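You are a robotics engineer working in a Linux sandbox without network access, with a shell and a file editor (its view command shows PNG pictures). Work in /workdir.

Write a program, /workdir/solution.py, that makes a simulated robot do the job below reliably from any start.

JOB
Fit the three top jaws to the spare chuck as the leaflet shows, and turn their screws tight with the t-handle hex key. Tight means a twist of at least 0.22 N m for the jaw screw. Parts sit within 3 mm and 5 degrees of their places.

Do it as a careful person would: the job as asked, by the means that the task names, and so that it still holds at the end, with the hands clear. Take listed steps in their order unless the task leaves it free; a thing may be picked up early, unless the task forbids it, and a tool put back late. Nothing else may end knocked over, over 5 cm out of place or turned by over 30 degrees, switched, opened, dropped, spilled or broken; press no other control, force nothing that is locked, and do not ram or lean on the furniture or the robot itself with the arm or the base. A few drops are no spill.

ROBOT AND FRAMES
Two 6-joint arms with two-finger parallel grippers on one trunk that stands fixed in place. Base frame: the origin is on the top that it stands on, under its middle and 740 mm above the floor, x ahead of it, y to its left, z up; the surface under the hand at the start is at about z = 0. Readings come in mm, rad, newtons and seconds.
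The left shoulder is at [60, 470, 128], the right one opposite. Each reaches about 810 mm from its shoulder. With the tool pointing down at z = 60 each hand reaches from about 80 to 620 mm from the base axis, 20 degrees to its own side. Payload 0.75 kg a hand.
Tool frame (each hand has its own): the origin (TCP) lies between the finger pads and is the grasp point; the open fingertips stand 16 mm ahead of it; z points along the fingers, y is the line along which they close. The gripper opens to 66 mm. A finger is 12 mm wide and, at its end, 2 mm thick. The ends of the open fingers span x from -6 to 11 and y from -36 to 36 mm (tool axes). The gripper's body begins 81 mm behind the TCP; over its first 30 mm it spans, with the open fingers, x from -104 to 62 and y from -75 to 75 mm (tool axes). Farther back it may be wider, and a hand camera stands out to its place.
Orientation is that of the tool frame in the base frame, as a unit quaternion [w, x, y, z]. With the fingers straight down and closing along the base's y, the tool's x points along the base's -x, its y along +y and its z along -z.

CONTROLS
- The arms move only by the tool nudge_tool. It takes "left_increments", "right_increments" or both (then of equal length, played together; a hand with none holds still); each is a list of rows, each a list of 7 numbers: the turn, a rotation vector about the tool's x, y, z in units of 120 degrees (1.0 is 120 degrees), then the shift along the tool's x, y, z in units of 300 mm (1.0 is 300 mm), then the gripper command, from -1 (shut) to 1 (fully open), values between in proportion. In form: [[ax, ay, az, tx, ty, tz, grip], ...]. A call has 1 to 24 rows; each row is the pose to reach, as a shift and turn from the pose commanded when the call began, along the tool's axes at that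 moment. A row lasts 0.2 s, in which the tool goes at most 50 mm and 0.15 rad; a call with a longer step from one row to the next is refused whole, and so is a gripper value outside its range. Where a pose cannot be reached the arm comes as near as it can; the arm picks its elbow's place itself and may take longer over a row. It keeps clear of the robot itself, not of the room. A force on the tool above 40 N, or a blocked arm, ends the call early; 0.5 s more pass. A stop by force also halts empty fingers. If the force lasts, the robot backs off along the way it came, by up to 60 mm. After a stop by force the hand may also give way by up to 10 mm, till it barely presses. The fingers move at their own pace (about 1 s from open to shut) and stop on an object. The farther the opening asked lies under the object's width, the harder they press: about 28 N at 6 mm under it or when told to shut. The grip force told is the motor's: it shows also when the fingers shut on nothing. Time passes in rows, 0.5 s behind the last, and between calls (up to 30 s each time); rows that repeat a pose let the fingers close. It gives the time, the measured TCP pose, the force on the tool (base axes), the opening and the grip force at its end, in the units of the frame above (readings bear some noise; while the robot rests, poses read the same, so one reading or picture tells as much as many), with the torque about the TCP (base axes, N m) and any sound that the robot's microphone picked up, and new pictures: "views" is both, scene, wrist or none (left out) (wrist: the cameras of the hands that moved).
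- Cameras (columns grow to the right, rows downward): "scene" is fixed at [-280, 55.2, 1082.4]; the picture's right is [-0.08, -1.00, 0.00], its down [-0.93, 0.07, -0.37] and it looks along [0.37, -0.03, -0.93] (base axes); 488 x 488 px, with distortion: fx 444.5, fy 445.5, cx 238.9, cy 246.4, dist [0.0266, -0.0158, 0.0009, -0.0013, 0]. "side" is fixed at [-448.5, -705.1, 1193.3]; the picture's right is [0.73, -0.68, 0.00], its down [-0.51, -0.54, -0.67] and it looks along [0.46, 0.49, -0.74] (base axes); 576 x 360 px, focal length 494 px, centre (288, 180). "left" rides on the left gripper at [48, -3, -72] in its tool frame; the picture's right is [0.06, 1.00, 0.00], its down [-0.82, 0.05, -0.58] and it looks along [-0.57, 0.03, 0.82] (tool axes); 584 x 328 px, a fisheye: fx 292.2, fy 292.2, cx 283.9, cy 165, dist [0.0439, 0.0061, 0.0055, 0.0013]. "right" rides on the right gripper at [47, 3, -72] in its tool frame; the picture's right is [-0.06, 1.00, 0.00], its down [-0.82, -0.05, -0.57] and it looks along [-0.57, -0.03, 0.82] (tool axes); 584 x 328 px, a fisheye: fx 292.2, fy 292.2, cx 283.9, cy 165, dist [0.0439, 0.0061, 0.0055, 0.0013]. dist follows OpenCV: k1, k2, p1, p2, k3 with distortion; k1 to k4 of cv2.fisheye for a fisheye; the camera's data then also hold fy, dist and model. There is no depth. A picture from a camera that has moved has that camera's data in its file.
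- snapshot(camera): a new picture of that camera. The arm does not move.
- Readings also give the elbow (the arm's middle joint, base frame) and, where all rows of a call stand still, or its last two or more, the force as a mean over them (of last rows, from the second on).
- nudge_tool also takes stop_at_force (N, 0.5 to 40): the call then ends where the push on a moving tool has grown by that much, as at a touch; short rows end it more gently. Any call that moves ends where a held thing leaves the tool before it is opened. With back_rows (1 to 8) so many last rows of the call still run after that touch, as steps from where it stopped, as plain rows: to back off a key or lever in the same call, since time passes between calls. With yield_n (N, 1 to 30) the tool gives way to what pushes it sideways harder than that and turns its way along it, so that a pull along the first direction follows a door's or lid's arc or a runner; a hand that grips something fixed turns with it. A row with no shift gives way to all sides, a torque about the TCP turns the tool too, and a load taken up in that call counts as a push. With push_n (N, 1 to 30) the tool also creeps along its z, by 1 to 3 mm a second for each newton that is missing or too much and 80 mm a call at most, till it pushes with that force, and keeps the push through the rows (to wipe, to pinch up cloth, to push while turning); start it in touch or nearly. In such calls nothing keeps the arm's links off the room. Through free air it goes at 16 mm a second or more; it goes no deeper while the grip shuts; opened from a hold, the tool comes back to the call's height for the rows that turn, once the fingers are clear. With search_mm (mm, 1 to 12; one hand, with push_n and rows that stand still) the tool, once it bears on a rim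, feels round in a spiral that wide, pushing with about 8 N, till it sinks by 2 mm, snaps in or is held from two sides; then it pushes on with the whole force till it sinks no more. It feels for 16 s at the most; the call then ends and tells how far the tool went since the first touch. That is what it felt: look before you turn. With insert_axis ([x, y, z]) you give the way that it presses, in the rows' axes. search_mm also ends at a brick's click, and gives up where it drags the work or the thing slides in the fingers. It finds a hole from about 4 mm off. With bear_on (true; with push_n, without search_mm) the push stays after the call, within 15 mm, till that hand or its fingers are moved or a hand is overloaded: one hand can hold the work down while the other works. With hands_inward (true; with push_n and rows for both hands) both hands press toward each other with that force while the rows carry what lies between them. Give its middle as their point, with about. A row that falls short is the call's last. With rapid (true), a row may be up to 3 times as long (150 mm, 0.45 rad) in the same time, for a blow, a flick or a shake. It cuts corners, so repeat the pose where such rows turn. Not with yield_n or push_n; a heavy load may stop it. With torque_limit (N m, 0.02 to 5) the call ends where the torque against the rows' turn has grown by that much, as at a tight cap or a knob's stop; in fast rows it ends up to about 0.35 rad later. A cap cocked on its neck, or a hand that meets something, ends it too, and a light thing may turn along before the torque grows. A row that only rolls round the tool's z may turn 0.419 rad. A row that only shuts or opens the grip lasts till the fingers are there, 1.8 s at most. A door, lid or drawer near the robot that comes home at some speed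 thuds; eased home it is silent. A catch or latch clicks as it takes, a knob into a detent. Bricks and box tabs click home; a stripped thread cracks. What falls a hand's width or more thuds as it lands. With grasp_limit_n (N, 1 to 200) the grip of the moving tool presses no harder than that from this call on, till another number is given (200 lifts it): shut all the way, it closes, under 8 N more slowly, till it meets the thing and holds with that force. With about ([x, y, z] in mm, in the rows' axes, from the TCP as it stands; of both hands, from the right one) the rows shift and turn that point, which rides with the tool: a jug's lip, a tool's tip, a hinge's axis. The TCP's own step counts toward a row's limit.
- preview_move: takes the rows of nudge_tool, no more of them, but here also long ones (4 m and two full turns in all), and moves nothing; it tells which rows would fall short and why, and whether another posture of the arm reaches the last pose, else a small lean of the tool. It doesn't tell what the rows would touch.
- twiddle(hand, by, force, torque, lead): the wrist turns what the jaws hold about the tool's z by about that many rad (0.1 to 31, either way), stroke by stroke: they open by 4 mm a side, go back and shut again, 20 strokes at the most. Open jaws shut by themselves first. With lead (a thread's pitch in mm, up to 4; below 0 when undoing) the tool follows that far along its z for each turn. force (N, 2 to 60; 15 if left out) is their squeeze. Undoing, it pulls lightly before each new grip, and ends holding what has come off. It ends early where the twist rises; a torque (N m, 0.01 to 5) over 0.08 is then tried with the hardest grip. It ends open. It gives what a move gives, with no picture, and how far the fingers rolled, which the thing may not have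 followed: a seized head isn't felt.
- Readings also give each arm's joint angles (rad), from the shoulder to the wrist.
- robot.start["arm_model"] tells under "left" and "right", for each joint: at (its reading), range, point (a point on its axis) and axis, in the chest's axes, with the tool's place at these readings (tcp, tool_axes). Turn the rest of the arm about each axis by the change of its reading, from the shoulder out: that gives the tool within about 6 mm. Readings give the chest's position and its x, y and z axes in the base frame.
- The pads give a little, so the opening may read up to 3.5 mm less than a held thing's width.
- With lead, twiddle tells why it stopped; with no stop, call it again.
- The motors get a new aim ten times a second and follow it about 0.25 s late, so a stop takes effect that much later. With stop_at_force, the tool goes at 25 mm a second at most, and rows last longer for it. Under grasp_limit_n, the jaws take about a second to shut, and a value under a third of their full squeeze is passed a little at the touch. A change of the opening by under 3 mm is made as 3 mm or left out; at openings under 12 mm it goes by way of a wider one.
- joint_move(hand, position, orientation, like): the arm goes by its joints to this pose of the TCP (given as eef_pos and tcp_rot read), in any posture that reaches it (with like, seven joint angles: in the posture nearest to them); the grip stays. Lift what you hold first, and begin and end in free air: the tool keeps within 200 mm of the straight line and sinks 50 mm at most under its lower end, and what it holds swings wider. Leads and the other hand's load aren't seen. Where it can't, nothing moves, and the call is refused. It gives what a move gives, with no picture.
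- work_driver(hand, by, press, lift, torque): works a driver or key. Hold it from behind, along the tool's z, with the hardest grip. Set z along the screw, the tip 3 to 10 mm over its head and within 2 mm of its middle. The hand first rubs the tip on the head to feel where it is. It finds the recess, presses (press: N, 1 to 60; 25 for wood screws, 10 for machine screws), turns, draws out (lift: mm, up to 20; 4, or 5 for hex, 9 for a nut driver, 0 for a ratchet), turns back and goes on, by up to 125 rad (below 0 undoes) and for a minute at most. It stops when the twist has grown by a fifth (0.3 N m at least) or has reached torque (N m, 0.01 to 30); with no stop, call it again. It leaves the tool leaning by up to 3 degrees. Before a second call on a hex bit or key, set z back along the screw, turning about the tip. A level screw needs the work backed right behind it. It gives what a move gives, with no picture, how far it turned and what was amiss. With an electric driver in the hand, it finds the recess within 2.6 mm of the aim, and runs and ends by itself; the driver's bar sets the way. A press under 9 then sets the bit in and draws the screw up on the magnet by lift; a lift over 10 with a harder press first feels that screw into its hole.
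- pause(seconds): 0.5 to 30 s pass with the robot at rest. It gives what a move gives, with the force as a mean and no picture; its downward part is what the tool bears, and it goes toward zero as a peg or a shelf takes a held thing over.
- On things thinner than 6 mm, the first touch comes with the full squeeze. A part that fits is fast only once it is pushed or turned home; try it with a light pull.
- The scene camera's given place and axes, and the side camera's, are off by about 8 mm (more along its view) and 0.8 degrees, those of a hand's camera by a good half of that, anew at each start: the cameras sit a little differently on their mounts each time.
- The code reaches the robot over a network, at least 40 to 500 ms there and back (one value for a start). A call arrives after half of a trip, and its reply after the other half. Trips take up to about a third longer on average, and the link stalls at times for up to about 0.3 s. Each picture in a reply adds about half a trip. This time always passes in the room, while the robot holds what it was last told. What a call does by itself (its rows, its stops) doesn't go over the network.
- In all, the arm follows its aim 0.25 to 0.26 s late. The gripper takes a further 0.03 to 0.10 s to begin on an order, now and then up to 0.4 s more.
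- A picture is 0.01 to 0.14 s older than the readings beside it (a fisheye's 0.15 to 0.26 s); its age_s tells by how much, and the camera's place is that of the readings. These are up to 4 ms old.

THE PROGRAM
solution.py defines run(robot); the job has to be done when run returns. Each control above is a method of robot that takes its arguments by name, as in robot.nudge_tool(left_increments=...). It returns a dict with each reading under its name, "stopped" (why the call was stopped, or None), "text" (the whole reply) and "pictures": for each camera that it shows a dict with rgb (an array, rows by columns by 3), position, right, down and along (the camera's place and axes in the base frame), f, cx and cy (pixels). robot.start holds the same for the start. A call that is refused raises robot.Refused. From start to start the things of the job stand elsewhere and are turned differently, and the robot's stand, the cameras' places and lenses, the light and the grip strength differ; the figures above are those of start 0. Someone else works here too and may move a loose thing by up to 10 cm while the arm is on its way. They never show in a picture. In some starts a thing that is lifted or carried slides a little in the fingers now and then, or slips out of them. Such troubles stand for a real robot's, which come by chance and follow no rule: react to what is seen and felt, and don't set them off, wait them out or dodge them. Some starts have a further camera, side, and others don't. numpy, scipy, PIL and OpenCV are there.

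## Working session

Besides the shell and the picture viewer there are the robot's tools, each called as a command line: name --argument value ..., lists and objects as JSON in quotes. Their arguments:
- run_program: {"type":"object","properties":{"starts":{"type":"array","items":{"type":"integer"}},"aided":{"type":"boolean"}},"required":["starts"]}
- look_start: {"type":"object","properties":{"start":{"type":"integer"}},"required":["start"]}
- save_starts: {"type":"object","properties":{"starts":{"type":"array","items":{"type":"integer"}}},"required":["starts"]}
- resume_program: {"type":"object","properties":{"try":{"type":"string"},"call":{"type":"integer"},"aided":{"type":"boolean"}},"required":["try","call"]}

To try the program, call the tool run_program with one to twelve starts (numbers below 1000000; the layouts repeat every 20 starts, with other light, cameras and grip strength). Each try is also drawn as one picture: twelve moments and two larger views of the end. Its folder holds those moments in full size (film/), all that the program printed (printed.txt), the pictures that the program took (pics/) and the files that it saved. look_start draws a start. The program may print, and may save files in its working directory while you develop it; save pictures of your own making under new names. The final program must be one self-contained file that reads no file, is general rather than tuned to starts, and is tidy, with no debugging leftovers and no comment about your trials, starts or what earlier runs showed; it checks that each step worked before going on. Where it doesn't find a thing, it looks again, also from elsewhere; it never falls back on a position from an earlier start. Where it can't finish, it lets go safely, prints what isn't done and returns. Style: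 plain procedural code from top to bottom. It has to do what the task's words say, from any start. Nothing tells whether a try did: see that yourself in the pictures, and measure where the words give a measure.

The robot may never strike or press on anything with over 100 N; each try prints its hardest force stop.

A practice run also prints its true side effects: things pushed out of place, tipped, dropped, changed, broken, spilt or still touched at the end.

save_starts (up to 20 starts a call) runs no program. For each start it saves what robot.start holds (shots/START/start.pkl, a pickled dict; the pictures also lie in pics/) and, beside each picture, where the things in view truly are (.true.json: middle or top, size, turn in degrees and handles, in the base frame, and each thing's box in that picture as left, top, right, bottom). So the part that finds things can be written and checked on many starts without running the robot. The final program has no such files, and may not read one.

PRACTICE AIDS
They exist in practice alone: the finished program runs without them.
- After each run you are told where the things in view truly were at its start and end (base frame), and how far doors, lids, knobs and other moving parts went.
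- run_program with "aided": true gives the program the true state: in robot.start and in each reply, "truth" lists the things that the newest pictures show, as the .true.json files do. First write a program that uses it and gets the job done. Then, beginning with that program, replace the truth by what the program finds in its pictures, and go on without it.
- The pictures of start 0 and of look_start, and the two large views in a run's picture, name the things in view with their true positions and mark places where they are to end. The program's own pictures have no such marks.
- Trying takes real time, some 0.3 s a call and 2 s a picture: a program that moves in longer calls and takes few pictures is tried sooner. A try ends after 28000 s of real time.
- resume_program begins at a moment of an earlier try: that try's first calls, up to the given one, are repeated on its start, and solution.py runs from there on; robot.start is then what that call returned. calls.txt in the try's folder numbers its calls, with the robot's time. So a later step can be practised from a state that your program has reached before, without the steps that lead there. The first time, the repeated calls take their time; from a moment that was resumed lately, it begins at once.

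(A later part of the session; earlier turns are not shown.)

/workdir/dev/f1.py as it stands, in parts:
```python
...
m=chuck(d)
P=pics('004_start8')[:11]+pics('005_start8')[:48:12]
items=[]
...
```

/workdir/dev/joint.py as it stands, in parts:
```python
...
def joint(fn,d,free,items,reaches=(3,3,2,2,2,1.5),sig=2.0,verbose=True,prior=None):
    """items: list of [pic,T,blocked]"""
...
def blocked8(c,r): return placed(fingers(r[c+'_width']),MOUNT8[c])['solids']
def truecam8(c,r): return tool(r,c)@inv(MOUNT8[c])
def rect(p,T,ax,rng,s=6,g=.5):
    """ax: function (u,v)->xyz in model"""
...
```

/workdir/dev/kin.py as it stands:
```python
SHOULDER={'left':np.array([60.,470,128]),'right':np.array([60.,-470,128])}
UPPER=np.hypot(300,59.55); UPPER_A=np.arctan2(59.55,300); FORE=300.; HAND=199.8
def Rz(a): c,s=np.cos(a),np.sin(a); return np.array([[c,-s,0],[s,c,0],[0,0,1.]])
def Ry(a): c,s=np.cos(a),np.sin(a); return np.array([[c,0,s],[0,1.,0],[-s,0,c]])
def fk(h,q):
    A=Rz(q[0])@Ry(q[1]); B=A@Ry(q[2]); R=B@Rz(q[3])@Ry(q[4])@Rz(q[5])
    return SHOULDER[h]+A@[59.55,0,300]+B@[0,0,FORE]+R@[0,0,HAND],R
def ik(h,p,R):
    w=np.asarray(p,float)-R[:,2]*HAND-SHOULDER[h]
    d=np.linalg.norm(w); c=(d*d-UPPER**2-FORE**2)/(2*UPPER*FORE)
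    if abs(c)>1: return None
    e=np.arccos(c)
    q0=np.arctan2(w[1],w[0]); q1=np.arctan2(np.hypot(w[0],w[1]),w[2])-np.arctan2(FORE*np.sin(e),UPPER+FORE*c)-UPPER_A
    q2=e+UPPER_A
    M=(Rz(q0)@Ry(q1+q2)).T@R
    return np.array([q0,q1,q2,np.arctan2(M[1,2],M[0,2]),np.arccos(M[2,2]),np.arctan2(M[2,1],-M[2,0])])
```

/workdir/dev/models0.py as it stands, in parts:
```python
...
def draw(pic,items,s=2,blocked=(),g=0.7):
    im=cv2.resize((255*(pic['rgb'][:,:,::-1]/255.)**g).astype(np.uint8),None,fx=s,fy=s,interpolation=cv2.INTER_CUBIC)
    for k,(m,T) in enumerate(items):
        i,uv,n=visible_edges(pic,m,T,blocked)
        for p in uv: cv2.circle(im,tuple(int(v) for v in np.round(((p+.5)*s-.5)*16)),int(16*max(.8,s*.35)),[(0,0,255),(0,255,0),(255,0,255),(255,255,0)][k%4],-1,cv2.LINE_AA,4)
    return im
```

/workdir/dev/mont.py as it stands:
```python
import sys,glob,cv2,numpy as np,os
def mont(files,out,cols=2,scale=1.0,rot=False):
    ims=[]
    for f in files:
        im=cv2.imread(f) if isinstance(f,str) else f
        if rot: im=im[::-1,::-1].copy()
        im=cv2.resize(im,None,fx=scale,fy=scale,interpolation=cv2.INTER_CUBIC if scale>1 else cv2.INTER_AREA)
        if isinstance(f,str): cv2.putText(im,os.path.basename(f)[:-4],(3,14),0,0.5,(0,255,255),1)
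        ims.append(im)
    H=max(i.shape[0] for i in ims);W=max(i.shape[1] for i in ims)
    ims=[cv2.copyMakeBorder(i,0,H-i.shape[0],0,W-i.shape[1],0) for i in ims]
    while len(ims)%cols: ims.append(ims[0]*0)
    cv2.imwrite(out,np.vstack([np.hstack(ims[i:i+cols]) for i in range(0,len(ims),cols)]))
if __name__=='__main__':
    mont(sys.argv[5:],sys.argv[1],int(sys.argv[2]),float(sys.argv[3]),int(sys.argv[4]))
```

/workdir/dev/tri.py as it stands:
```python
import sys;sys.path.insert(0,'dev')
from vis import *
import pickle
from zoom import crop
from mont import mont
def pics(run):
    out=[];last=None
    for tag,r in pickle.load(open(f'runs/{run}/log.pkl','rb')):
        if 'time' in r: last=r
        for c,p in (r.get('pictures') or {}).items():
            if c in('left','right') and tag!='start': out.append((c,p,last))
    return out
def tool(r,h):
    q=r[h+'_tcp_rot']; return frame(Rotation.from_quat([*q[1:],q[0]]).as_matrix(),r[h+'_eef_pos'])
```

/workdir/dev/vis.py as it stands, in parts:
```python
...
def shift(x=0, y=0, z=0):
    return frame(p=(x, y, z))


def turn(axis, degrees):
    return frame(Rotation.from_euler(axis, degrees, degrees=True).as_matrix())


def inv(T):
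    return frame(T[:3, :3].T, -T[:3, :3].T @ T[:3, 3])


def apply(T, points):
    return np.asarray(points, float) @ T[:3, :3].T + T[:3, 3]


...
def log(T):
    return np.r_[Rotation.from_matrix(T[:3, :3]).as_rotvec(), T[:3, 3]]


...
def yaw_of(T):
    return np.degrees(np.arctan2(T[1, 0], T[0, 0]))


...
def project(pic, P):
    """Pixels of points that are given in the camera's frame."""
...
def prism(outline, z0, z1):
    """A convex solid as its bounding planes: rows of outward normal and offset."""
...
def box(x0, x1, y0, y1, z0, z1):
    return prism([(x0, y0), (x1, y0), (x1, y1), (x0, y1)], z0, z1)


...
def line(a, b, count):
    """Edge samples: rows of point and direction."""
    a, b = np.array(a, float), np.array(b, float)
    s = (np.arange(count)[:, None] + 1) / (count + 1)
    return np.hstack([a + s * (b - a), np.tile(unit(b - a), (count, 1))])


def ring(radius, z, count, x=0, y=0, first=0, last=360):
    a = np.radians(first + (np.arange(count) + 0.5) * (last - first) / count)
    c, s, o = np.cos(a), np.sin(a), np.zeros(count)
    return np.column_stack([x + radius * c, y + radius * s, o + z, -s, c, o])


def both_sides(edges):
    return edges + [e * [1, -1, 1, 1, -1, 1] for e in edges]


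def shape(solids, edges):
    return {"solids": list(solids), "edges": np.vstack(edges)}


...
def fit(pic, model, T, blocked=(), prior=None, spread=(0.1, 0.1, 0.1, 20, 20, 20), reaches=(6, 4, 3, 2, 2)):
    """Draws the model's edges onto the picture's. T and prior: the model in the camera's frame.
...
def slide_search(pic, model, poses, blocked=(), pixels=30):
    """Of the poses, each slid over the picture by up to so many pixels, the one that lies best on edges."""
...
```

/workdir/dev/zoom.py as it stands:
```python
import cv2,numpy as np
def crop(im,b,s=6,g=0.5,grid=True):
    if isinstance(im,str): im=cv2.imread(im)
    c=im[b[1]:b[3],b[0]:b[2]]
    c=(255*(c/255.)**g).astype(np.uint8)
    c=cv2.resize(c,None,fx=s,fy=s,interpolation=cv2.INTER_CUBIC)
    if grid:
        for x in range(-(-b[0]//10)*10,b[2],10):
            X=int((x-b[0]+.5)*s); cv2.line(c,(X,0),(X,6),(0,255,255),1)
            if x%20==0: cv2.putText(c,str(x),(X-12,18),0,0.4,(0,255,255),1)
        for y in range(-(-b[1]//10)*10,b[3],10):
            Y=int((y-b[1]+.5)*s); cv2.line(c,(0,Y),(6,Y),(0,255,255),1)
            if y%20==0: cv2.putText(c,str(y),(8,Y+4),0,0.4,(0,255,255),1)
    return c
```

View /workdir/v/b.png

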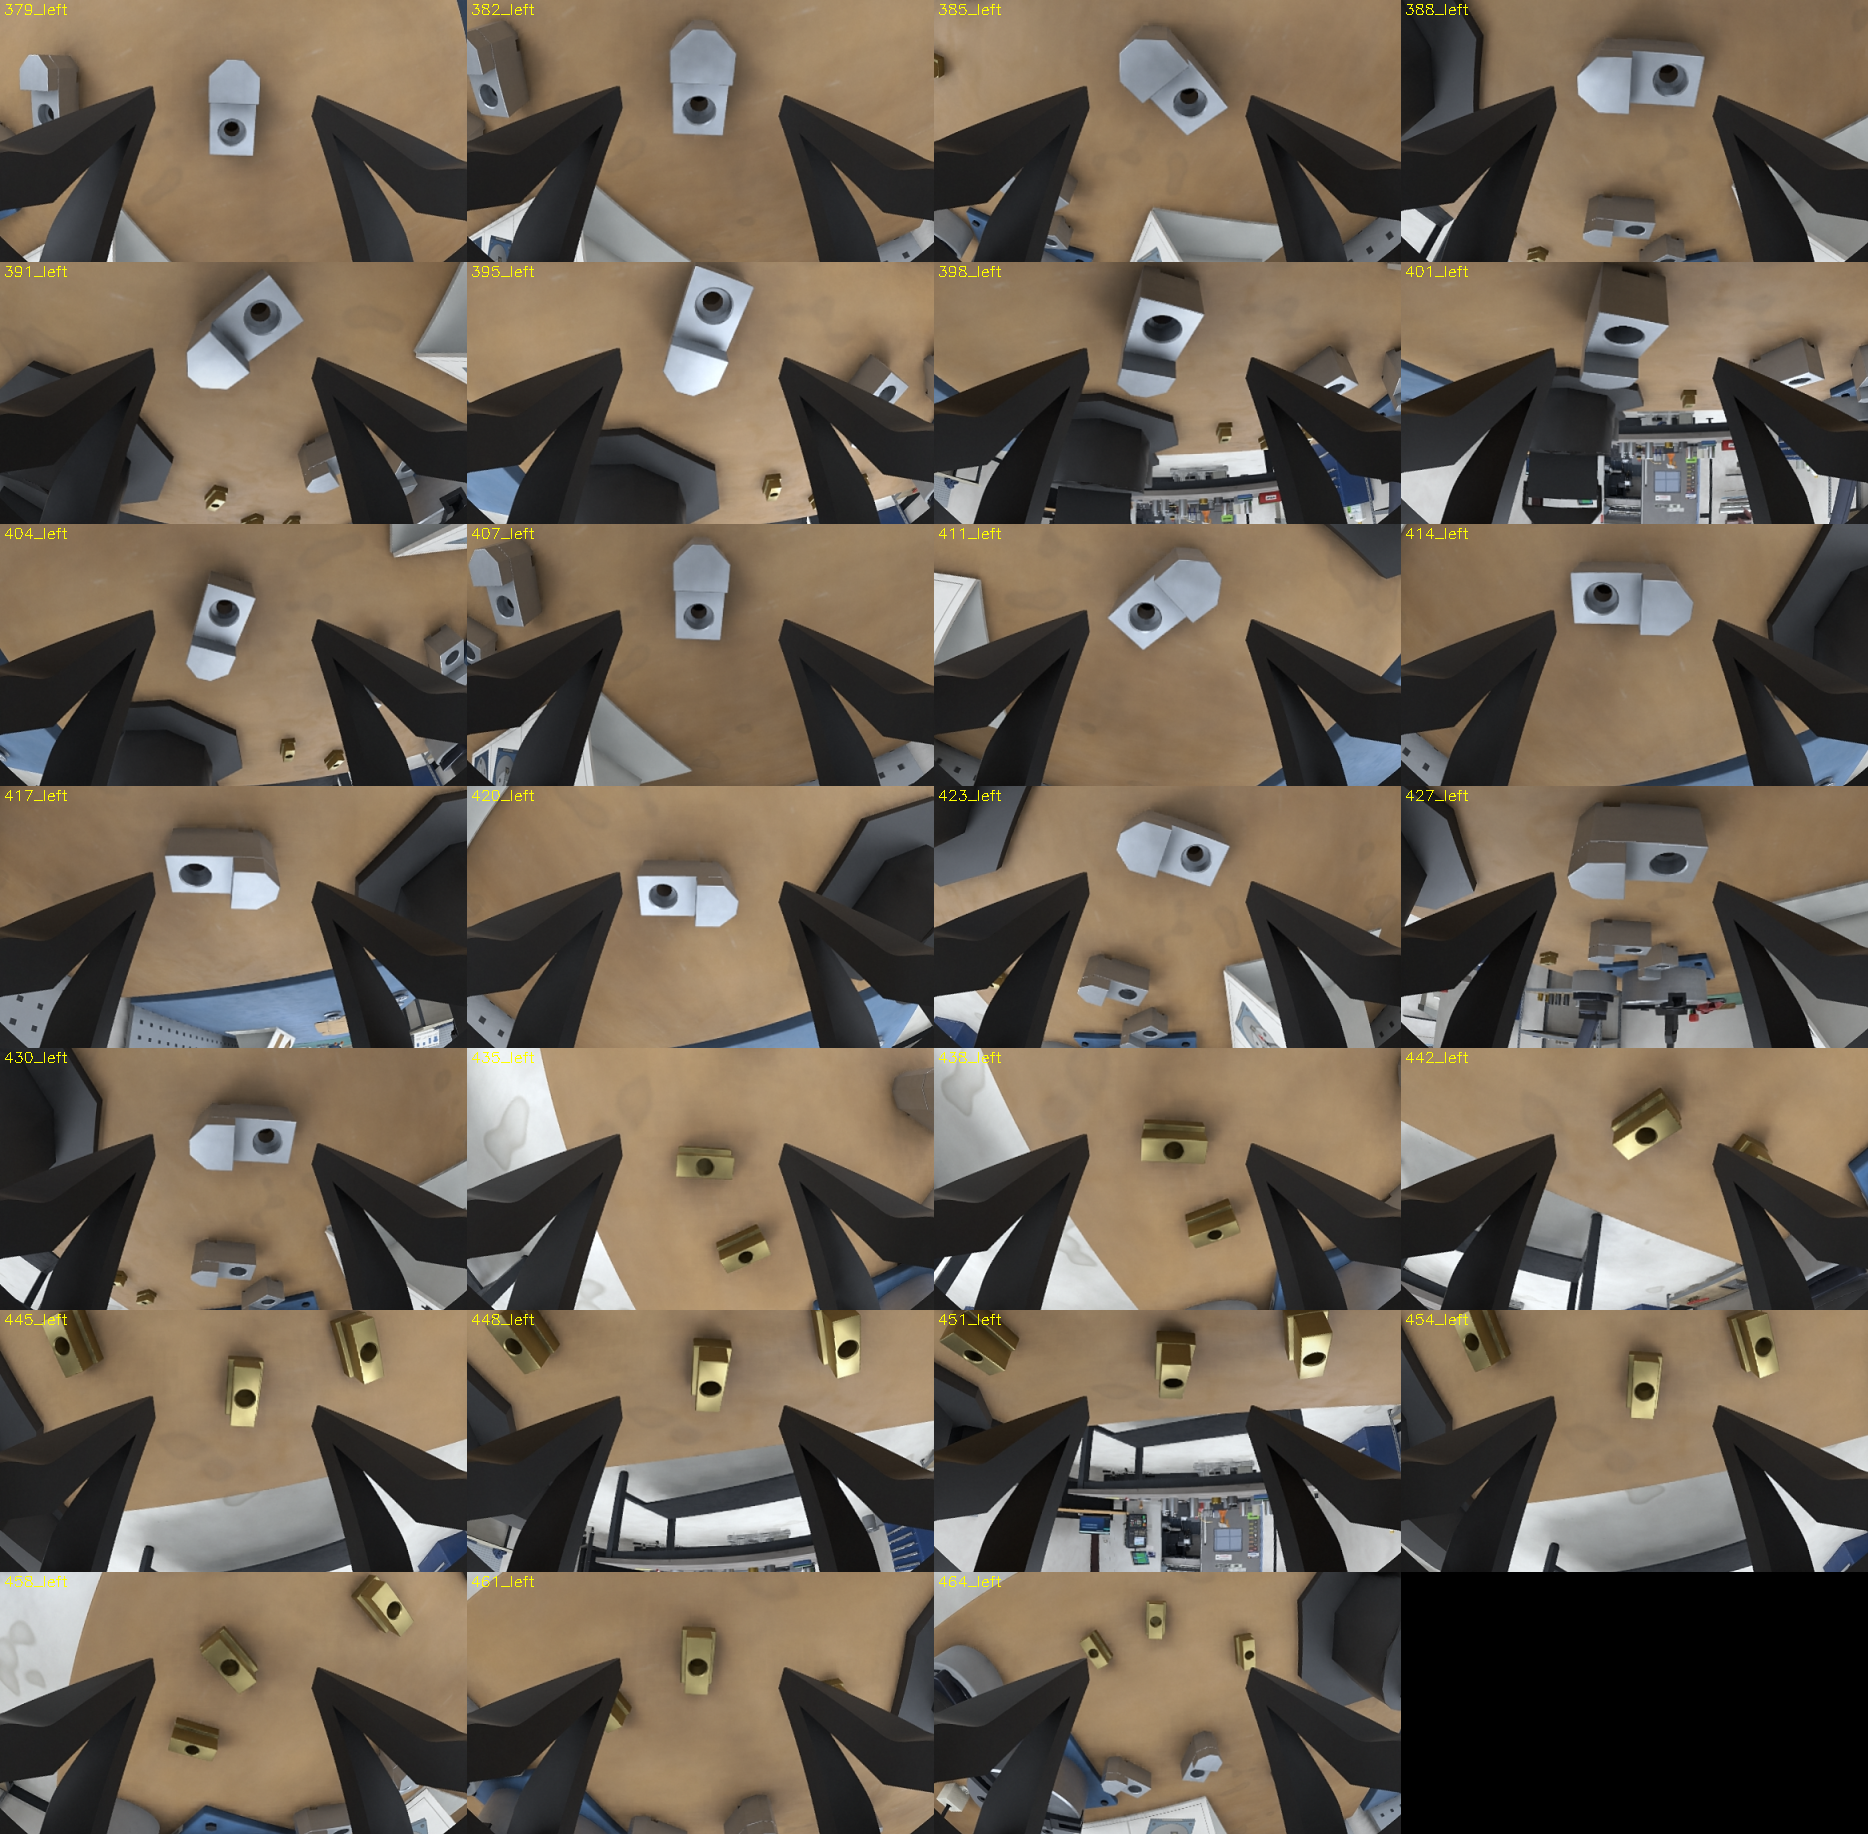

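```bash
cd /workdir && cat >> dev/models1.py <<'EOF'
NUT=dict(l=15,bw=8.5,bh=7,nw=5.8,nh=18.5,hr=4.8)
def nut(d=NUT):
    g=type('g',(),d)
    e=[line((-g.l,g.nw,g.nh),(g.l,g.nw,g.nh),14),line((-g.l,g.nw,g.bh),(g.l,g.nw,g.bh),14),line((-g.l,g.bw,g.bh),(g.l,g.bw,g.bh),14),line((-g.l,g.bw,0),(g.l,g.bw,0),14)]
    for x in (-g.l,g.l):
        e+=[line((x,g.nw,g.bh),(x,g.nw,g.nh),5),line((x,g.bw,0),(x,g.bw,g.bh),3),line((x,g.nw,g.bh),(x,g.bw,g.bh),1),line((x,0,g.nh),(x,g.nw,g.nh),4),line((x,0,0),(x,g.bw,0),5)]
    return shape([box(-g.l,g.l,-g.bw,g.bw,0,g.bh),box(-g.l,g.l,-g.nw,g.nw,0,g.nh)],both_sides(e)+[ring(g.hr,g.nh,20)])
JAW=dict(x0=-31.5,x1=31.5,w=15,nw=5,xc=-21.5,xs=-3.5,h1=28,h2=40,hx=15.5,hr=9,g0=-17.5,g1=-8.5,gh=3.5,sw=6.5,sh=3.5,cz=17,tr=5.5)
def jaw(d=JAW):
    g=type('g',(),d)
    nose=[(g.x0,-g.nw),(g.xc,-g.w),(g.xs,-g.w),(g.xs,g.w),(g.xc,g.w),(g.x0,g.nw)]
    e=[line((g.x0,g.nw,g.h2),(g.xc,g.w,g.h2),7),line((g.xc,g.w,g.h2),(g.xs,g.w,g.h2),8),line((g.xs,0,g.h2),(g.xs,g.w,g.h2),6),line((g.x0,0,g.h2),(g.x0,g.nw,g.h2),2),
       line((g.xs,g.w,g.h1),(g.x1,g.w,g.h1),16),line((g.x1,0,g.h1),(g.x1,g.w,g.h1),7),line((g.xs,0,g.h1),(g.xs,g.w,g.h1),5),line((g.xs,g.w,g.h1),(g.xs,g.w,g.h2),4),
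       line((g.x1,g.w,0),(g.x1,g.w,g.h1),8),line((g.xc,g.w,0),(g.xc,g.w,g.h2),8),line((g.x0,g.nw,0),(g.x0,g.nw,g.h2),8),
       line((g.g1,g.w,0),(g.x1,g.w,0),8),line((g.x0,g.nw,0),(g.xc,g.w,0),3),line((g.x1,g.sw,0),(g.x1,g.w,0),3),
       line((g.g0,g.w,g.gh),(g.g1,g.w,g.gh),4),line((g.g0,g.w,0),(g.g0,g.w,g.gh),1),line((g.g1,g.w,0),(g.g1,g.w,g.gh),1),line((g.x1,0,g.sh),(g.x1,g.sw,g.sh),3),line((g.x1,g.sw,0),(g.x1,g.sw,g.sh),1)]
    return shape([prism(nose,0,g.h2),box(g.xs-1,g.x1,-g.w,g.w,0,g.h1)],both_sides(e)+[ring(g.hr,g.h1,24,g.hx)])
EOF
cat > dev/f4.py <<'EOF'
from joint import *
from models1 import *
P=pics('005_start8')
def locate(P,m,W0):
    items=[]
    for c,p,r in P:
        bl=blocked8(c,r); C=truecam8(c,r); T0=inv(C)@W0
        T,s=slide_search(p,m,[T0@turn('z',a)@shift(z=z) for a in (-5,0,5) for z in (-6,-3,0,3,6)],bl)
        T,sh,H=fit(p,m,T,bl,spread=(.02,.02,.1,20,20,20))
        items.append([p,T,bl,C])
    return items
def rep(items):
    for p,T,bl,C in items:
        W=C@T; print(np.round(np.degrees(log(turn('z',-yaw_of(W))@W)[:2]),1),round(yaw_of(W),1),np.round(W[:3,3],1))
ji=locate(P[48:65],jaw(),shift(248,365,0)@turn('z',-26))
dj=joint(jaw,JAW,'w nw xc xs h1 h2 hx hr g0 g1 gh sw sh'.split(),ji,reaches=(4,4,3,3,3,2,2,2,1.5,1.5)); rep(ji)
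ni=locate(P[65:74],nut(),shift(4,232,0)@turn('z',-18))
dn=joint(nut,NUT,'bw bh nw nh hr'.split(),ni,reaches=(3,3,3,2,2,2,1.5,1.5)); rep(ni)
pickle.dump((dj,ji,dn,ni),open('v/jn.pkl','wb'))
def cut(p,m,T,bl,s=4,h=75):
    u,v=np.round(project(p,apply(T,[0,0,15]))).astype(int); im=draw(p,[(m,T)],s=s,blocked=bl,g=.6); im=cv2.copyMakeBorder(im,h*s,h*s,h*s,h*s,0)
    return im[v*s:(v+2*h)*s,u*s:(u+2*h)*s]
mont([cut(ji[k][0],jaw(dj),ji[k][1],ji[k][2],3,100) for k in (3,7,15)]+[cut(ni[k][0],nut(dn),ni[k][1],ni[k][2],6,50) for k in (1,2,5)],'v/a.png',3,1)
EOF
python3 dev/f4.py
```

```text
w=14.87(0.01) nw=4.90(0.05) xc=-21.60(0.05) xs=-5.85(0.03) h1=27.72(0.13) h2=39.66(0.13) hx=15.09(0.03) hr=9.27(0.02) g0=-17.86(0.15) g1=-9.11(0.15) gh=3.37(0.15) sw=6.47(0.10) sh=3.29(0.15)
shares [0.91 0.84 0.79 0.74 0.8  0.91 0.82 0.81 0.83 0.86 0.8  0.66 0.76 0.73
 0.83 0.82 0.79]
[2.2 0.7] -25.3 [248.8 369.5   1.9]
[1.  0.6] -25.0 [247.6 368.1   1.3]
[1.1 0.7] -25.1 [248.7 369.3   1.6]
[0.9 1.2] -25.4 [250.1 369.1   1.7]
[ 1.1 -0.5] -24.7 [251.7 367.3   1.3]
[-1.1 -0.7] -24.3 [251.3 365.2   1.2]
[ 1.6 -0. ] -25.5 [2.514e+02 3.671e+02 2.000e-01]
[1.9 0.3] -25.8 [250.8 367.4  -0.4]
[-0.6 -0.3] -24.6 [250.9 365.4   0.9]
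[1.1 0.9] -25.0 [247.6 368.5   1.6]
[0.6 0.7] -25.0 [247.2 366.4   1.2]
[1.  0.5] -25.0 [248.2 365.6   1.3]
[0.6 0.5] -24.3 [249.1 364.1   1.6]
[0.5 0.3] -24.9 [248.4 365.5   1.4]
[1.1 0.9] -25.1 [250.  369.7   1.6]
[0.4 1.3] -25.3 [247.8 369.2  -0.5]
[1.1 0.7] -25.3 [250.5 369.4   1.1]
bw=8.24(0.03) bh=6.94(0.10) nw=5.70(0.02) nh=18.26(0.13) hr=4.72(0.02)
shares [0.78 0.78 0.75 0.81 0.73 0.78 0.92 0.79 0.85]
[-1.5 -2.6] -17.0 [  8.  231.8  -1.1]
[ 0.6 -1.5] -17.4 [  7.2 233.7  -0.3]
[ 1.2 -1.4] -17.2 [  8.2 233.6   0. ]
[-1.  -1.4] -17.4 [  8.1 230.9  -0.5]
[ 0.2 -1.2] -17.9 [  8.2 232.4  -1.1]
[ 0.7 -1.2] -17.0 [  8.8 232.8  -1. ]
[-0.5 -1.2] -17.1 [ 8.00e+00  2.31e+02 -2.00e-01]
[ 0.8 -0.2] -18.1 [ 5.700e+00  2.339e+02 -2.000e-01]
[ 0.5 -0.2] -17.6 [  4.8 232.8   0.3]
```

View /workdir/v/a.png

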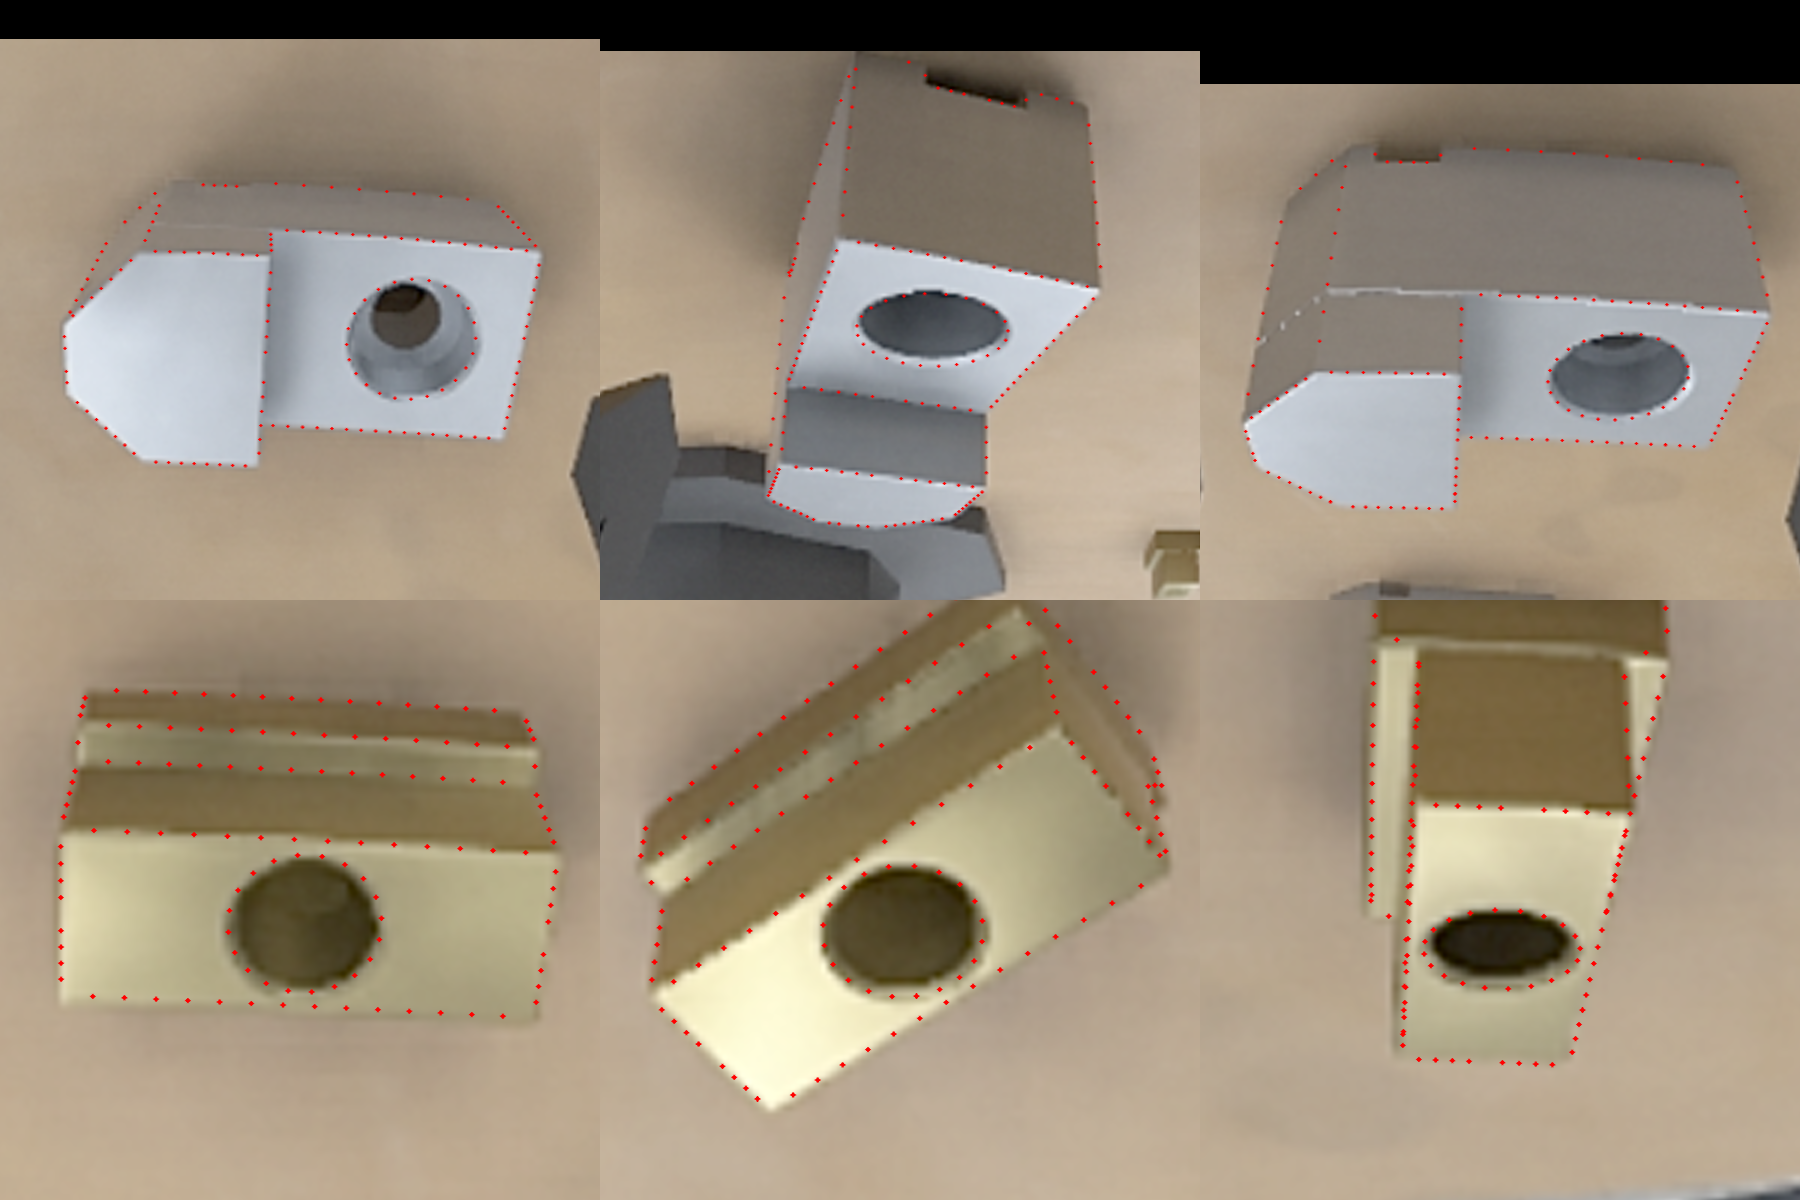

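```bash
cd /workdir && python3 dev/mont.py v/b.png 3 1.1 0 $(ls runs/006_start8/pics/*right.png | sed -n 10,23p)
```

```text
(no output)
```

View /workdir/v/b.png

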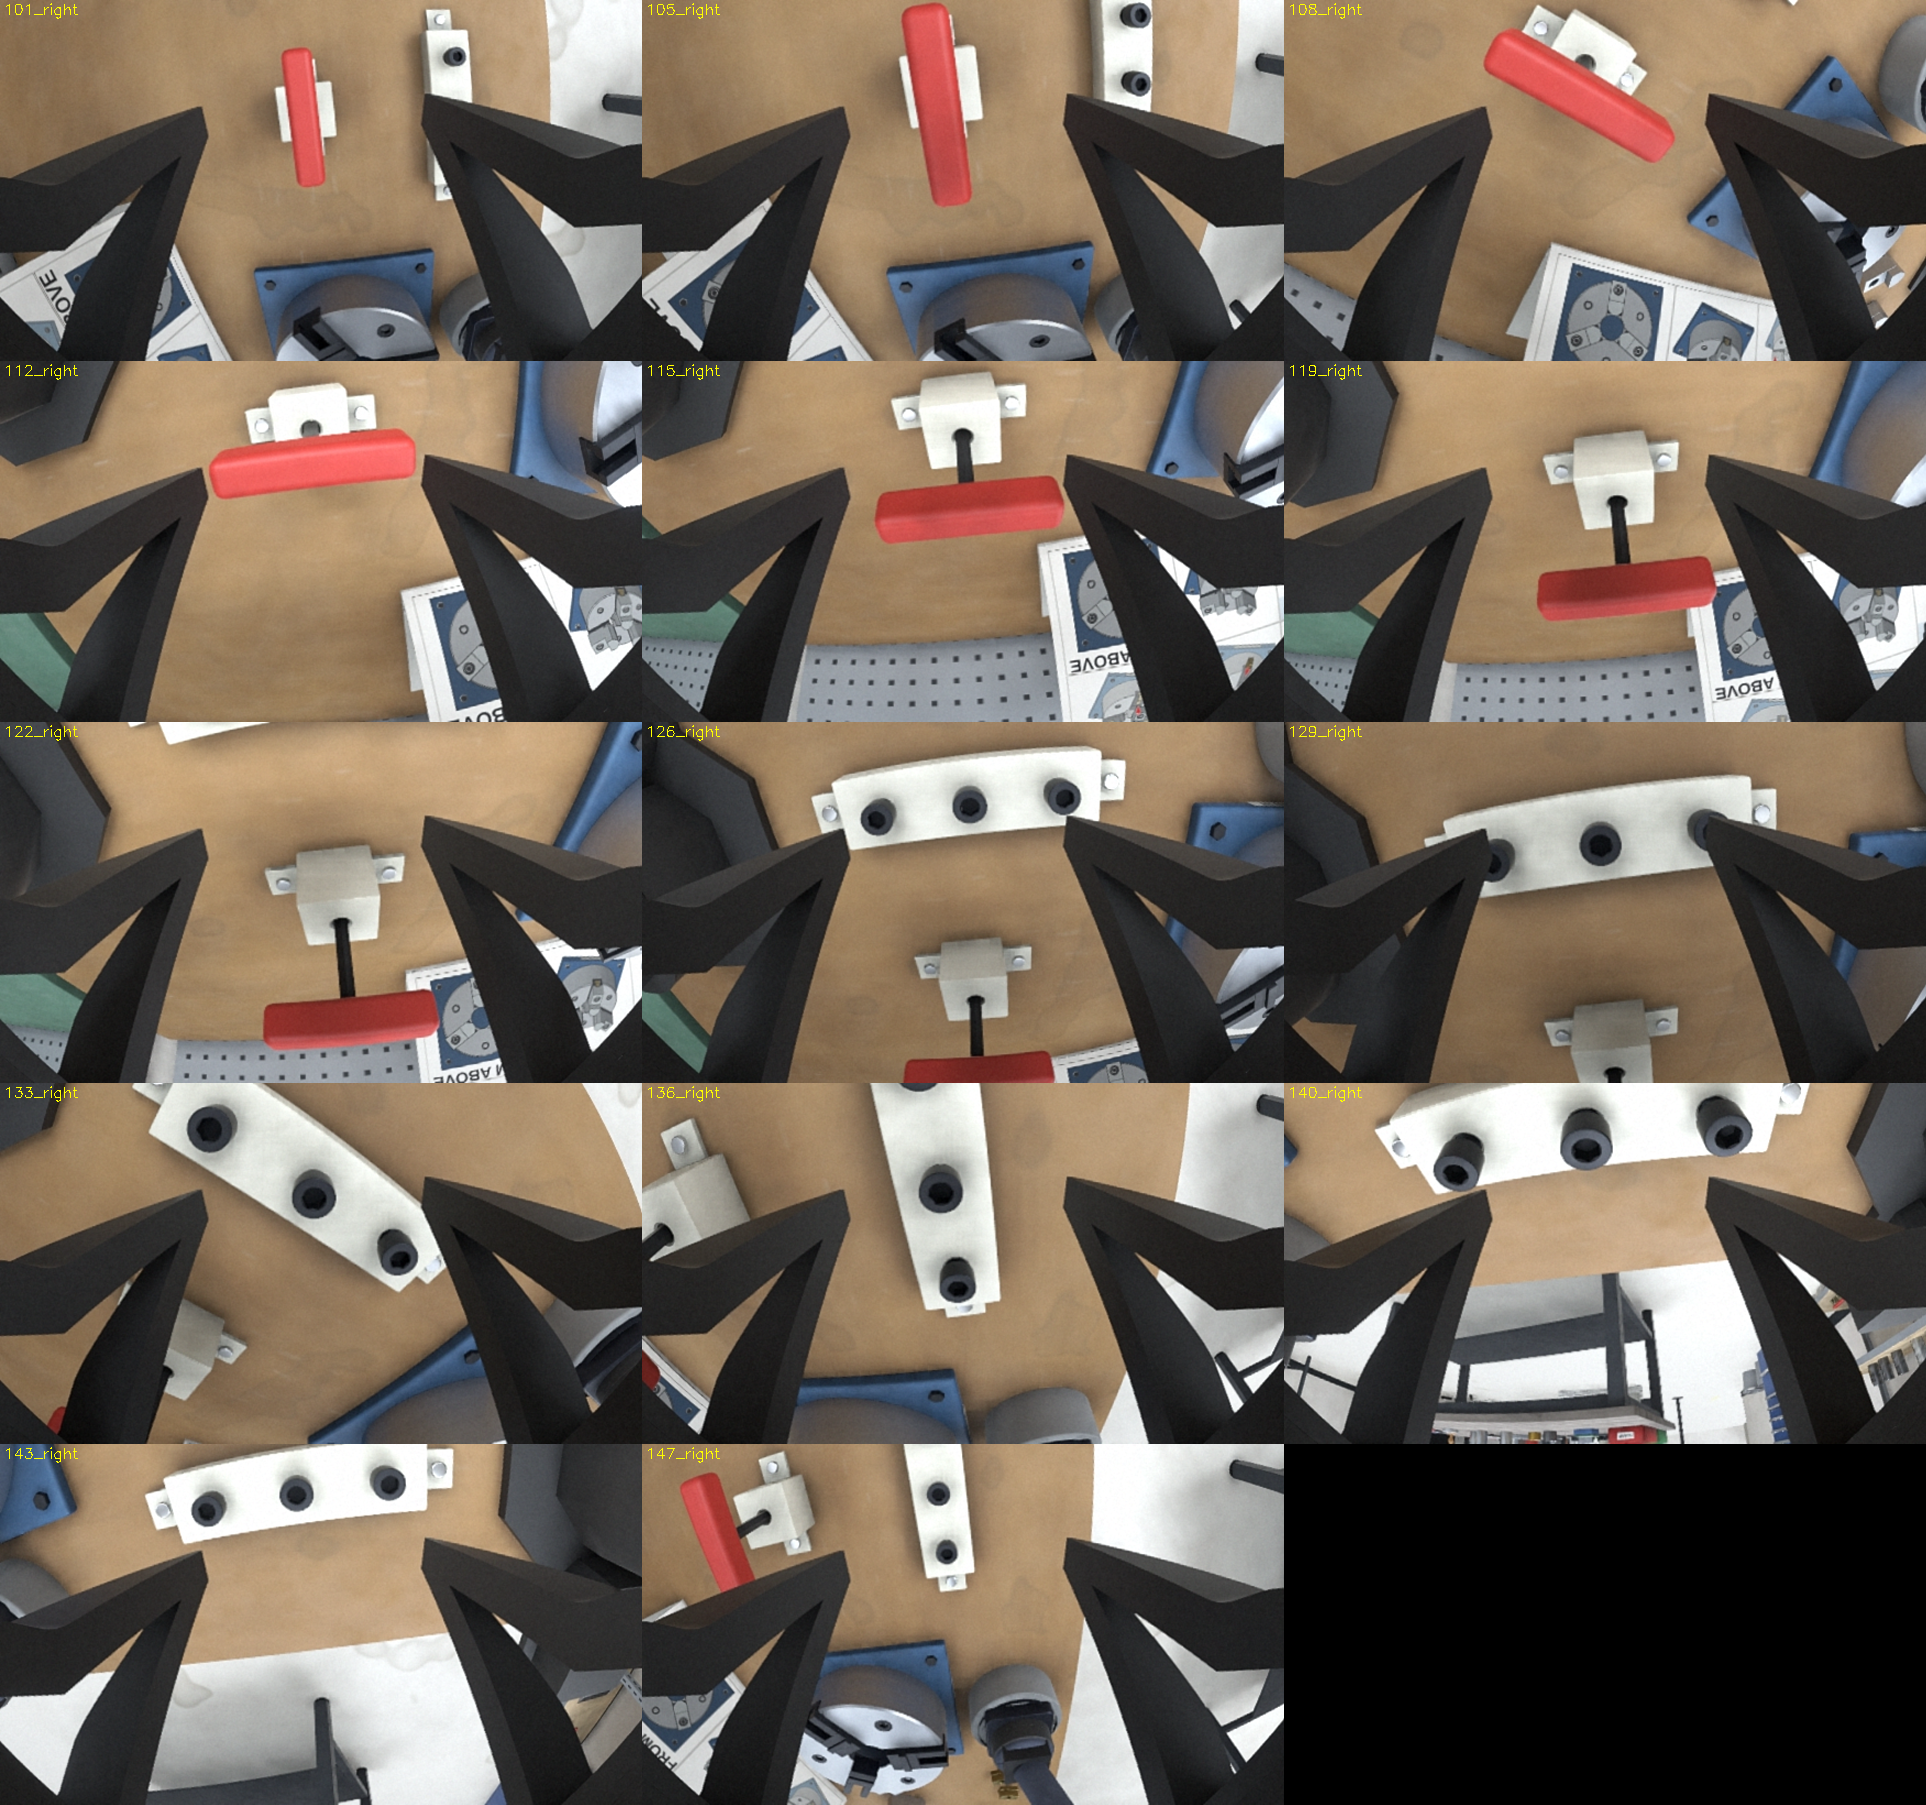

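```bash
cd /workdir && cat > dev/t.py <<'EOF'
from tri import *
exec(open('dev/kin.py').read())
np.set_printoptions(linewidth=200,suppress=True)
L=pickle.load(open('runs/005_start8/log.pkl','rb'))
rows={}
for tag,r in L:
    if 'j' in r:
        j=r['j']; T=tool(r,'left'); qc=ik('left',*r['cmd'][1:]); ja=np.array(r['left_joint angles'])[[0,1,3,4,5,6]]*[-1,1,1,-1,1,-1]
        qm=ik('left',T[:3,3],T[:3,:3])
        rows.setdefault(j,[]).append((np.degrees(qc[j]),np.degrees(qm[j]),np.degrees(ja[j]),r['time']))
for j,v in rows.items():
    v=np.array(v); print(j,'cmd',np.round(v[:,0]-v[0,0],2)[:31]); print('   meas',np.round(v[:,1]-v[0,0],2)[:40]); print('  dt',np.diff(v[:6,3]), 'off',np.mean(v[:,1]-v[:,2]).round(2))
print(L[5][1]['text'])
EOF
python3 dev/t.py
```

```text
0 cmd [ 0.   0.1  0.2  0.3  0.4  0.5  0.6  0.7  0.8  0.9  0.8  0.7  0.6  0.5  0.4  0.3  0.2  0.1  0.  -0.1 -0.2 -0.3 -0.4 -0.5 -0.6 -0.7 -0.8 -0.9 -1.  -1.1 -1. ]
   meas [ 0.15  0.15  0.15  0.16  0.33  0.47  0.5   0.59  0.66  0.81  0.84  0.84  0.84  0.79  0.68  0.57  0.47  0.39  0.29 -0.04 -0.06 -0.19 -0.26 -0.27 -0.5  -0.54 -0.62 -0.73 -0.75 -0.83 -0.83 -0.83 -0.91
 -0.85 -0.72 -0.68 -0.57 -0.55 -0.49 -0.24]
  dt [0.8 0.9 0.9 0.9 2.3] off -0.01
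1 cmd [ 0.    0.25  0.5   0.75  1.    1.25  1.5   1.75  2.    2.25  2.    1.75  1.5   1.25  1.    0.75  0.5   0.25  0.   -0.25 -0.5  -0.75 -1.   -1.25 -1.5  -1.75 -2.   -2.25 -2.5  -2.75 -2.5 ]
   meas [ 0.57  0.62  0.74  1.05  1.08  1.16  1.54  1.73  2.19  2.22  2.24  2.27  2.3   2.39  2.25  2.22  2.23  2.24  2.29  2.26  2.08  2.06  1.59  1.51  0.95  0.88  0.39  0.34 -0.12 -0.15 -0.16 -0.22 -0.26
 -0.29 -0.32 -0.37 -0.28 -0.3  -0.32 -0.3 ]
  dt [0.9 0.9 0.8 0.9 2.3] off -0.02
2 cmd [ 0.   0.2  0.4  0.6  0.8  1.   1.2  1.4  1.6  1.8  1.6  1.4  1.2  1.   0.8  0.6  0.4  0.2  0.  -0.2 -0.4 -0.6 -0.8 -1.  -1.2 -1.4 -1.6 -1.8 -2.  -2.2 -2. ]
   meas [ 0.98  1.15  1.14  1.19  1.16  1.46  1.65  2.14  2.18  2.32  2.38  2.35  2.18  1.95  2.1   1.78  1.72  1.42  1.17  0.99  0.71  0.57  0.37  0.02 -0.05 -0.37 -0.42 -0.71 -0.76 -0.83 -1.01 -0.83 -0.39
 -0.42 -0.31 -0.21 -0.04  0.22  0.26  0.32]
  dt [0.9 0.8 0.9 0.9 2.3] off 0.01
3 cmd [ 0.   0.3  0.6  0.9  1.2  1.5  1.8  2.1  2.4  2.7  2.4  2.1  1.8  1.5  1.2  0.9  0.6  0.3 -0.  -0.3 -0.6 -0.9 -1.2 -1.5 -1.8 -2.1 -2.4 -2.7 -3.  -3.3 -3. ]
   meas [-0.17  0.09  0.45  0.86  1.08  1.45  1.7   1.95  2.28  2.64  2.53  2.32  2.12  1.8   1.39  1.12  0.81  0.64  0.03 -0.13 -0.38 -0.7  -0.77 -1.29 -1.43 -2.02 -2.02 -2.44 -2.53 -3.11 -3.11 -2.74 -2.38
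 -2.38 -2.14 -1.4  -1.31 -1.32 -0.68 -0.58]
  dt [0.8 0.9 0.9 0.9 2.3] off -0.02
4 cmd [ 0.   0.3  0.6  0.9  1.2  1.5  1.8  2.1  2.4  2.7  2.4  2.1  1.8  1.5  1.2  0.9  0.6  0.3  0.  -0.3 -0.6 -0.9 -1.2 -1.5 -1.8 -2.1 -2.4 -2.7 -3.  -3.3 -3. ]
   meas [-0.39 -0.26 -0.14  0.1   0.38  0.72  1.28  1.36  1.98  2.    1.96  2.1   1.99  1.22  1.24  1.15  0.31  0.05  0.07 -0.65 -0.46 -1.34 -1.32 -1.29 -1.99 -2.01 -2.72 -2.74 -3.19 -3.18 -3.38 -3.41 -2.56
 -2.57 -2.57 -2.16 -1.75 -1.63 -0.96 -0.92]
  dt [0.9 0.9 0.8 1.  2.3] off -0.04
5 cmd [ 0.   0.3  0.6  0.9  1.2  1.5  1.8  2.1  2.4  2.7  2.4  2.1  1.8  1.5  1.2  0.9  0.6  0.3 -0.  -0.3 -0.6 -0.9 -1.2 -1.5 -1.8 -2.1 -2.4 -2.7 -3.  -3.3 -3. ]
   meas [-0.18 -0.01  0.43  0.67  0.83  1.09  1.8   1.8   2.37  2.56  2.58  2.39  1.96  1.65  1.41  1.33  1.02  0.5   0.2  -0.15 -0.48 -0.49 -0.73 -1.11 -1.44 -1.78 -2.08 -2.26 -2.5  -3.   -3.01 -2.75 -2.75
 -2.25 -1.99 -1.91 -1.42 -1.24 -0.93 -0.51]
  dt [0.9 0.9 0.8 0.9 2.3] off -0.03
time: 6.5
left_eef_pos: [166.1, 21.3, 154.2]
left_tcp_rot: [-0.099, 0.7, 0.701, 0.094]
left_contact_force: [-1.5, 5.3, -1.1]
left_wrist_torque: [-0.09, -0.02, 0.0]
left_width: 66.0
left_grip_force: 0.0
left_joint angles: [1.36, 0.579, 0.0, 0.99, -0.051, 1.841, -0.216]
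left_elbow: [105.0, 260.9, 345.9]
right_eef_pos: [395.5, -470.1, 204.1]
right_tcp_rot: [-0.004, -0.002, 1.0, -0.001]
right_contact_force: [1.4, 0.0, 0.4]
right_wrist_torque: [0.01, 0.09, -0.01]
right_width: 66.0
right_grip_force: 0.1
right_joint angles: [0.002, -0.068, 0.0, 1.731, -0.002, 1.489, -0.003]
right_elbow: [99.1, -469.9, 431.0]
left joints allow a turn about the tool's z of: [2.793, -3.142]
chest position: [0.1, 0.2, 128.1]
chest axes: [[1.0, 0.0, 0.0], [0.0, 1.0, 0.0], [0.0, 0.0, 1.0]]
```

```bash
cd /workdir && cat > dev/t.py <<'EOF'
import pickle,json,numpy as np
for n in range(20):
    r=pickle.load(open(f'shots/{n}/start.pkl','rb'))
    th={}
    for c in('scene','side'):
        for t in json.load(open(f'shots/{n}/pics/000_{c}.true.json'))['things']: th[(t['name'],tuple(t['centre']))]=t
    f=lambda k:' '.join(f"({t['centre'][0]:.0f},{t['centre'][1]:.0f},{t['yaw']:.0f})" for t in th.values() if t['name']==k)
    print(n,np.round(r['left_eef_pos']).astype(int),np.round(r['right_eef_pos']).astype(int),'L',f('leaflet'),'N',f('t-nut'),'J',f('top jaw'))
print(r.keys())
EOF
python3 dev/t.py
```

```text
0 [410 383 246] [ 396 -470  204] L (463,-22,-101) N (34,176,-36) (174,255,-34) (177,342,-16) J (206,184,-16) (112,175,20) (243,339,-35)
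1 [294 200 273] [345 -83 244] L (388,-63,-90) N (140,180,-10) (137,237,-30) (1,196,4) J (211,131,40) (260,246,22) (185,309,-3)
2 [323 419 247] [ 396 -470  204] L  N (-1,161,-19) (60,316,5) (56,275,28) J (284,209,35) (217,333,31) (207,467,1)
3 [320 480 272] [ 396 -470  204] L  N (160,207,13) (0,224,-16) (36,330,13) J (229,132,-8) (142,150,10) (106,296,-4)
4 [297 195 307] [342 -92 244] L (441,-109,-95) N (127,248,-18) (11,133,-11) (13,191,-14) J (243,125,-21) (208,254,-4) (211,198,13)
5 [301 188 283] [288 -32 243] L (380,65,-81) N (85,201,8) (61,160,-19) (-2,218,-21) J (178,188,0) (159,254,-6) (135,339,-22)
6 [304 182 247] [286 -48 275] L (393,-113,-91) N (101,152,-14) (6,123,33) (32,288,29) J (222,207,5) (104,213,-3) (150,297,31)
7 [369 280 247] [289 -15 244] L (456,-94,-90) N (52,157,-2) (176,180,21) (79,340,-22) J (286,191,-22) (269,258,-15) (131,262,32)
8 [338 438 302] [ 396 -470  205] L  N (15,172,12) (4,232,-18) (55,306,-3) J (185,137,33) (177,238,-30) (248,365,-26)
9 [303 421 323] [ 396 -470  205] L  N (21,179,-20) (6,247,11) (7,314,-4) J (159,120,35) (169,227,29) (157,342,14)
10 [375 390 269] [290 -17 244] L (412,-117,-78) N (112,117,-39) (27,243,2) (72,297,6) J (155,188,21) (286,254,3) (215,321,32)
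11 [324 142 246] [273 -99 290] L (451,41,-102) N (32,86,23) (135,244,-15) (-5,285,-33) J (239,88,7) (176,154,26) (139,325,-29)
12 [269 321 331] [ 396 -469  205] L (463,102,-79) N (14,138,16) (140,209,-13) (98,344,-1) J (260,124,4) (133,147,5) (224,278,-44)
13 [309 340 247] [ 396 -470  204] L (447,-61,-91) N (11,183,-21) (34,263,20) (73,338,-9) J (221,127,9) (141,221,-35) (152,335,-34)
14 [353 413 283] [ 396 -469  204] L (387,-59,-106) N (0,116,17) (-4,181,-18) (10,258,8) J (296,223,-19) (271,322,-27) (130,335,8)
15 [284 212 317] [288 -35 244] L (425,104,-75) N (5,179,-26) (57,140,2) (31,259,40) J (126,142,-1) (212,164,8) (196,265,-39)
16 [264 394 323] [ 396 -470  204] L  N (47,206,-8) (36,263,29) (138,327,-5) J (113,139,-25) (157,223,19) (208,336,27)
17 [316 314 247] [290 -10 244] L (420,-114,-77) N (140,154,-33) (62,185,28) (118,355,30) J (257,171,5) (259,245,-30) (175,238,-3)
18 [317 272 247] [290 -10 244] L (477,-34,-94) N (87,150,23) (153,207,15) (164,349,-3) J (271,133,0) (262,249,-9) (239,334,-20)
19 [289 340 269] [ 396 -470  205] L  N (101,220,13) (16,191,-16) (3,286,19) J (127,158,-7) (303,116,11) (146,291,-21)
dict_keys(['stopped', 'text', 'time', 'left_eef_pos', 'left_tcp_rot', 'left_contact_force', 'left_wrist_torque', 'left_width', 'left_grip_force', 'left_joint angles', 'left_elbow', 'right_eef_pos', 'right_tcp_rot', 'right_contact_force', 'right_wrist_torque', 'right_width', 'right_grip_force', 'right_joint angles', 'right_elbow', 'chest position', 'chest axes', 'pictures', 'arm_model'])
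```

```bash
cd /workdir && cat > dev/t.py <<'EOF'
from joint import *
P=pics('006_start8')
ims=[]
for k,ax in ((-5,lambda u,v:(u,0,-v)),(-2,lambda u,v:(u,0,-v)),(-4,lambda u,v:(0,u,-v)),(-1,lambda u,v:(0,u,-v))):
    c,p,r=P[k]; T=inv(truecam8(c,r))@tool(r,'left')
    ims.append(rect(p,T,ax,(-130,130,-30,170),s=3.4,g=.5))
mont(ims,'v/a.png',2,1)
EOF
python3 dev/t.py
```

```text
(no output)
```

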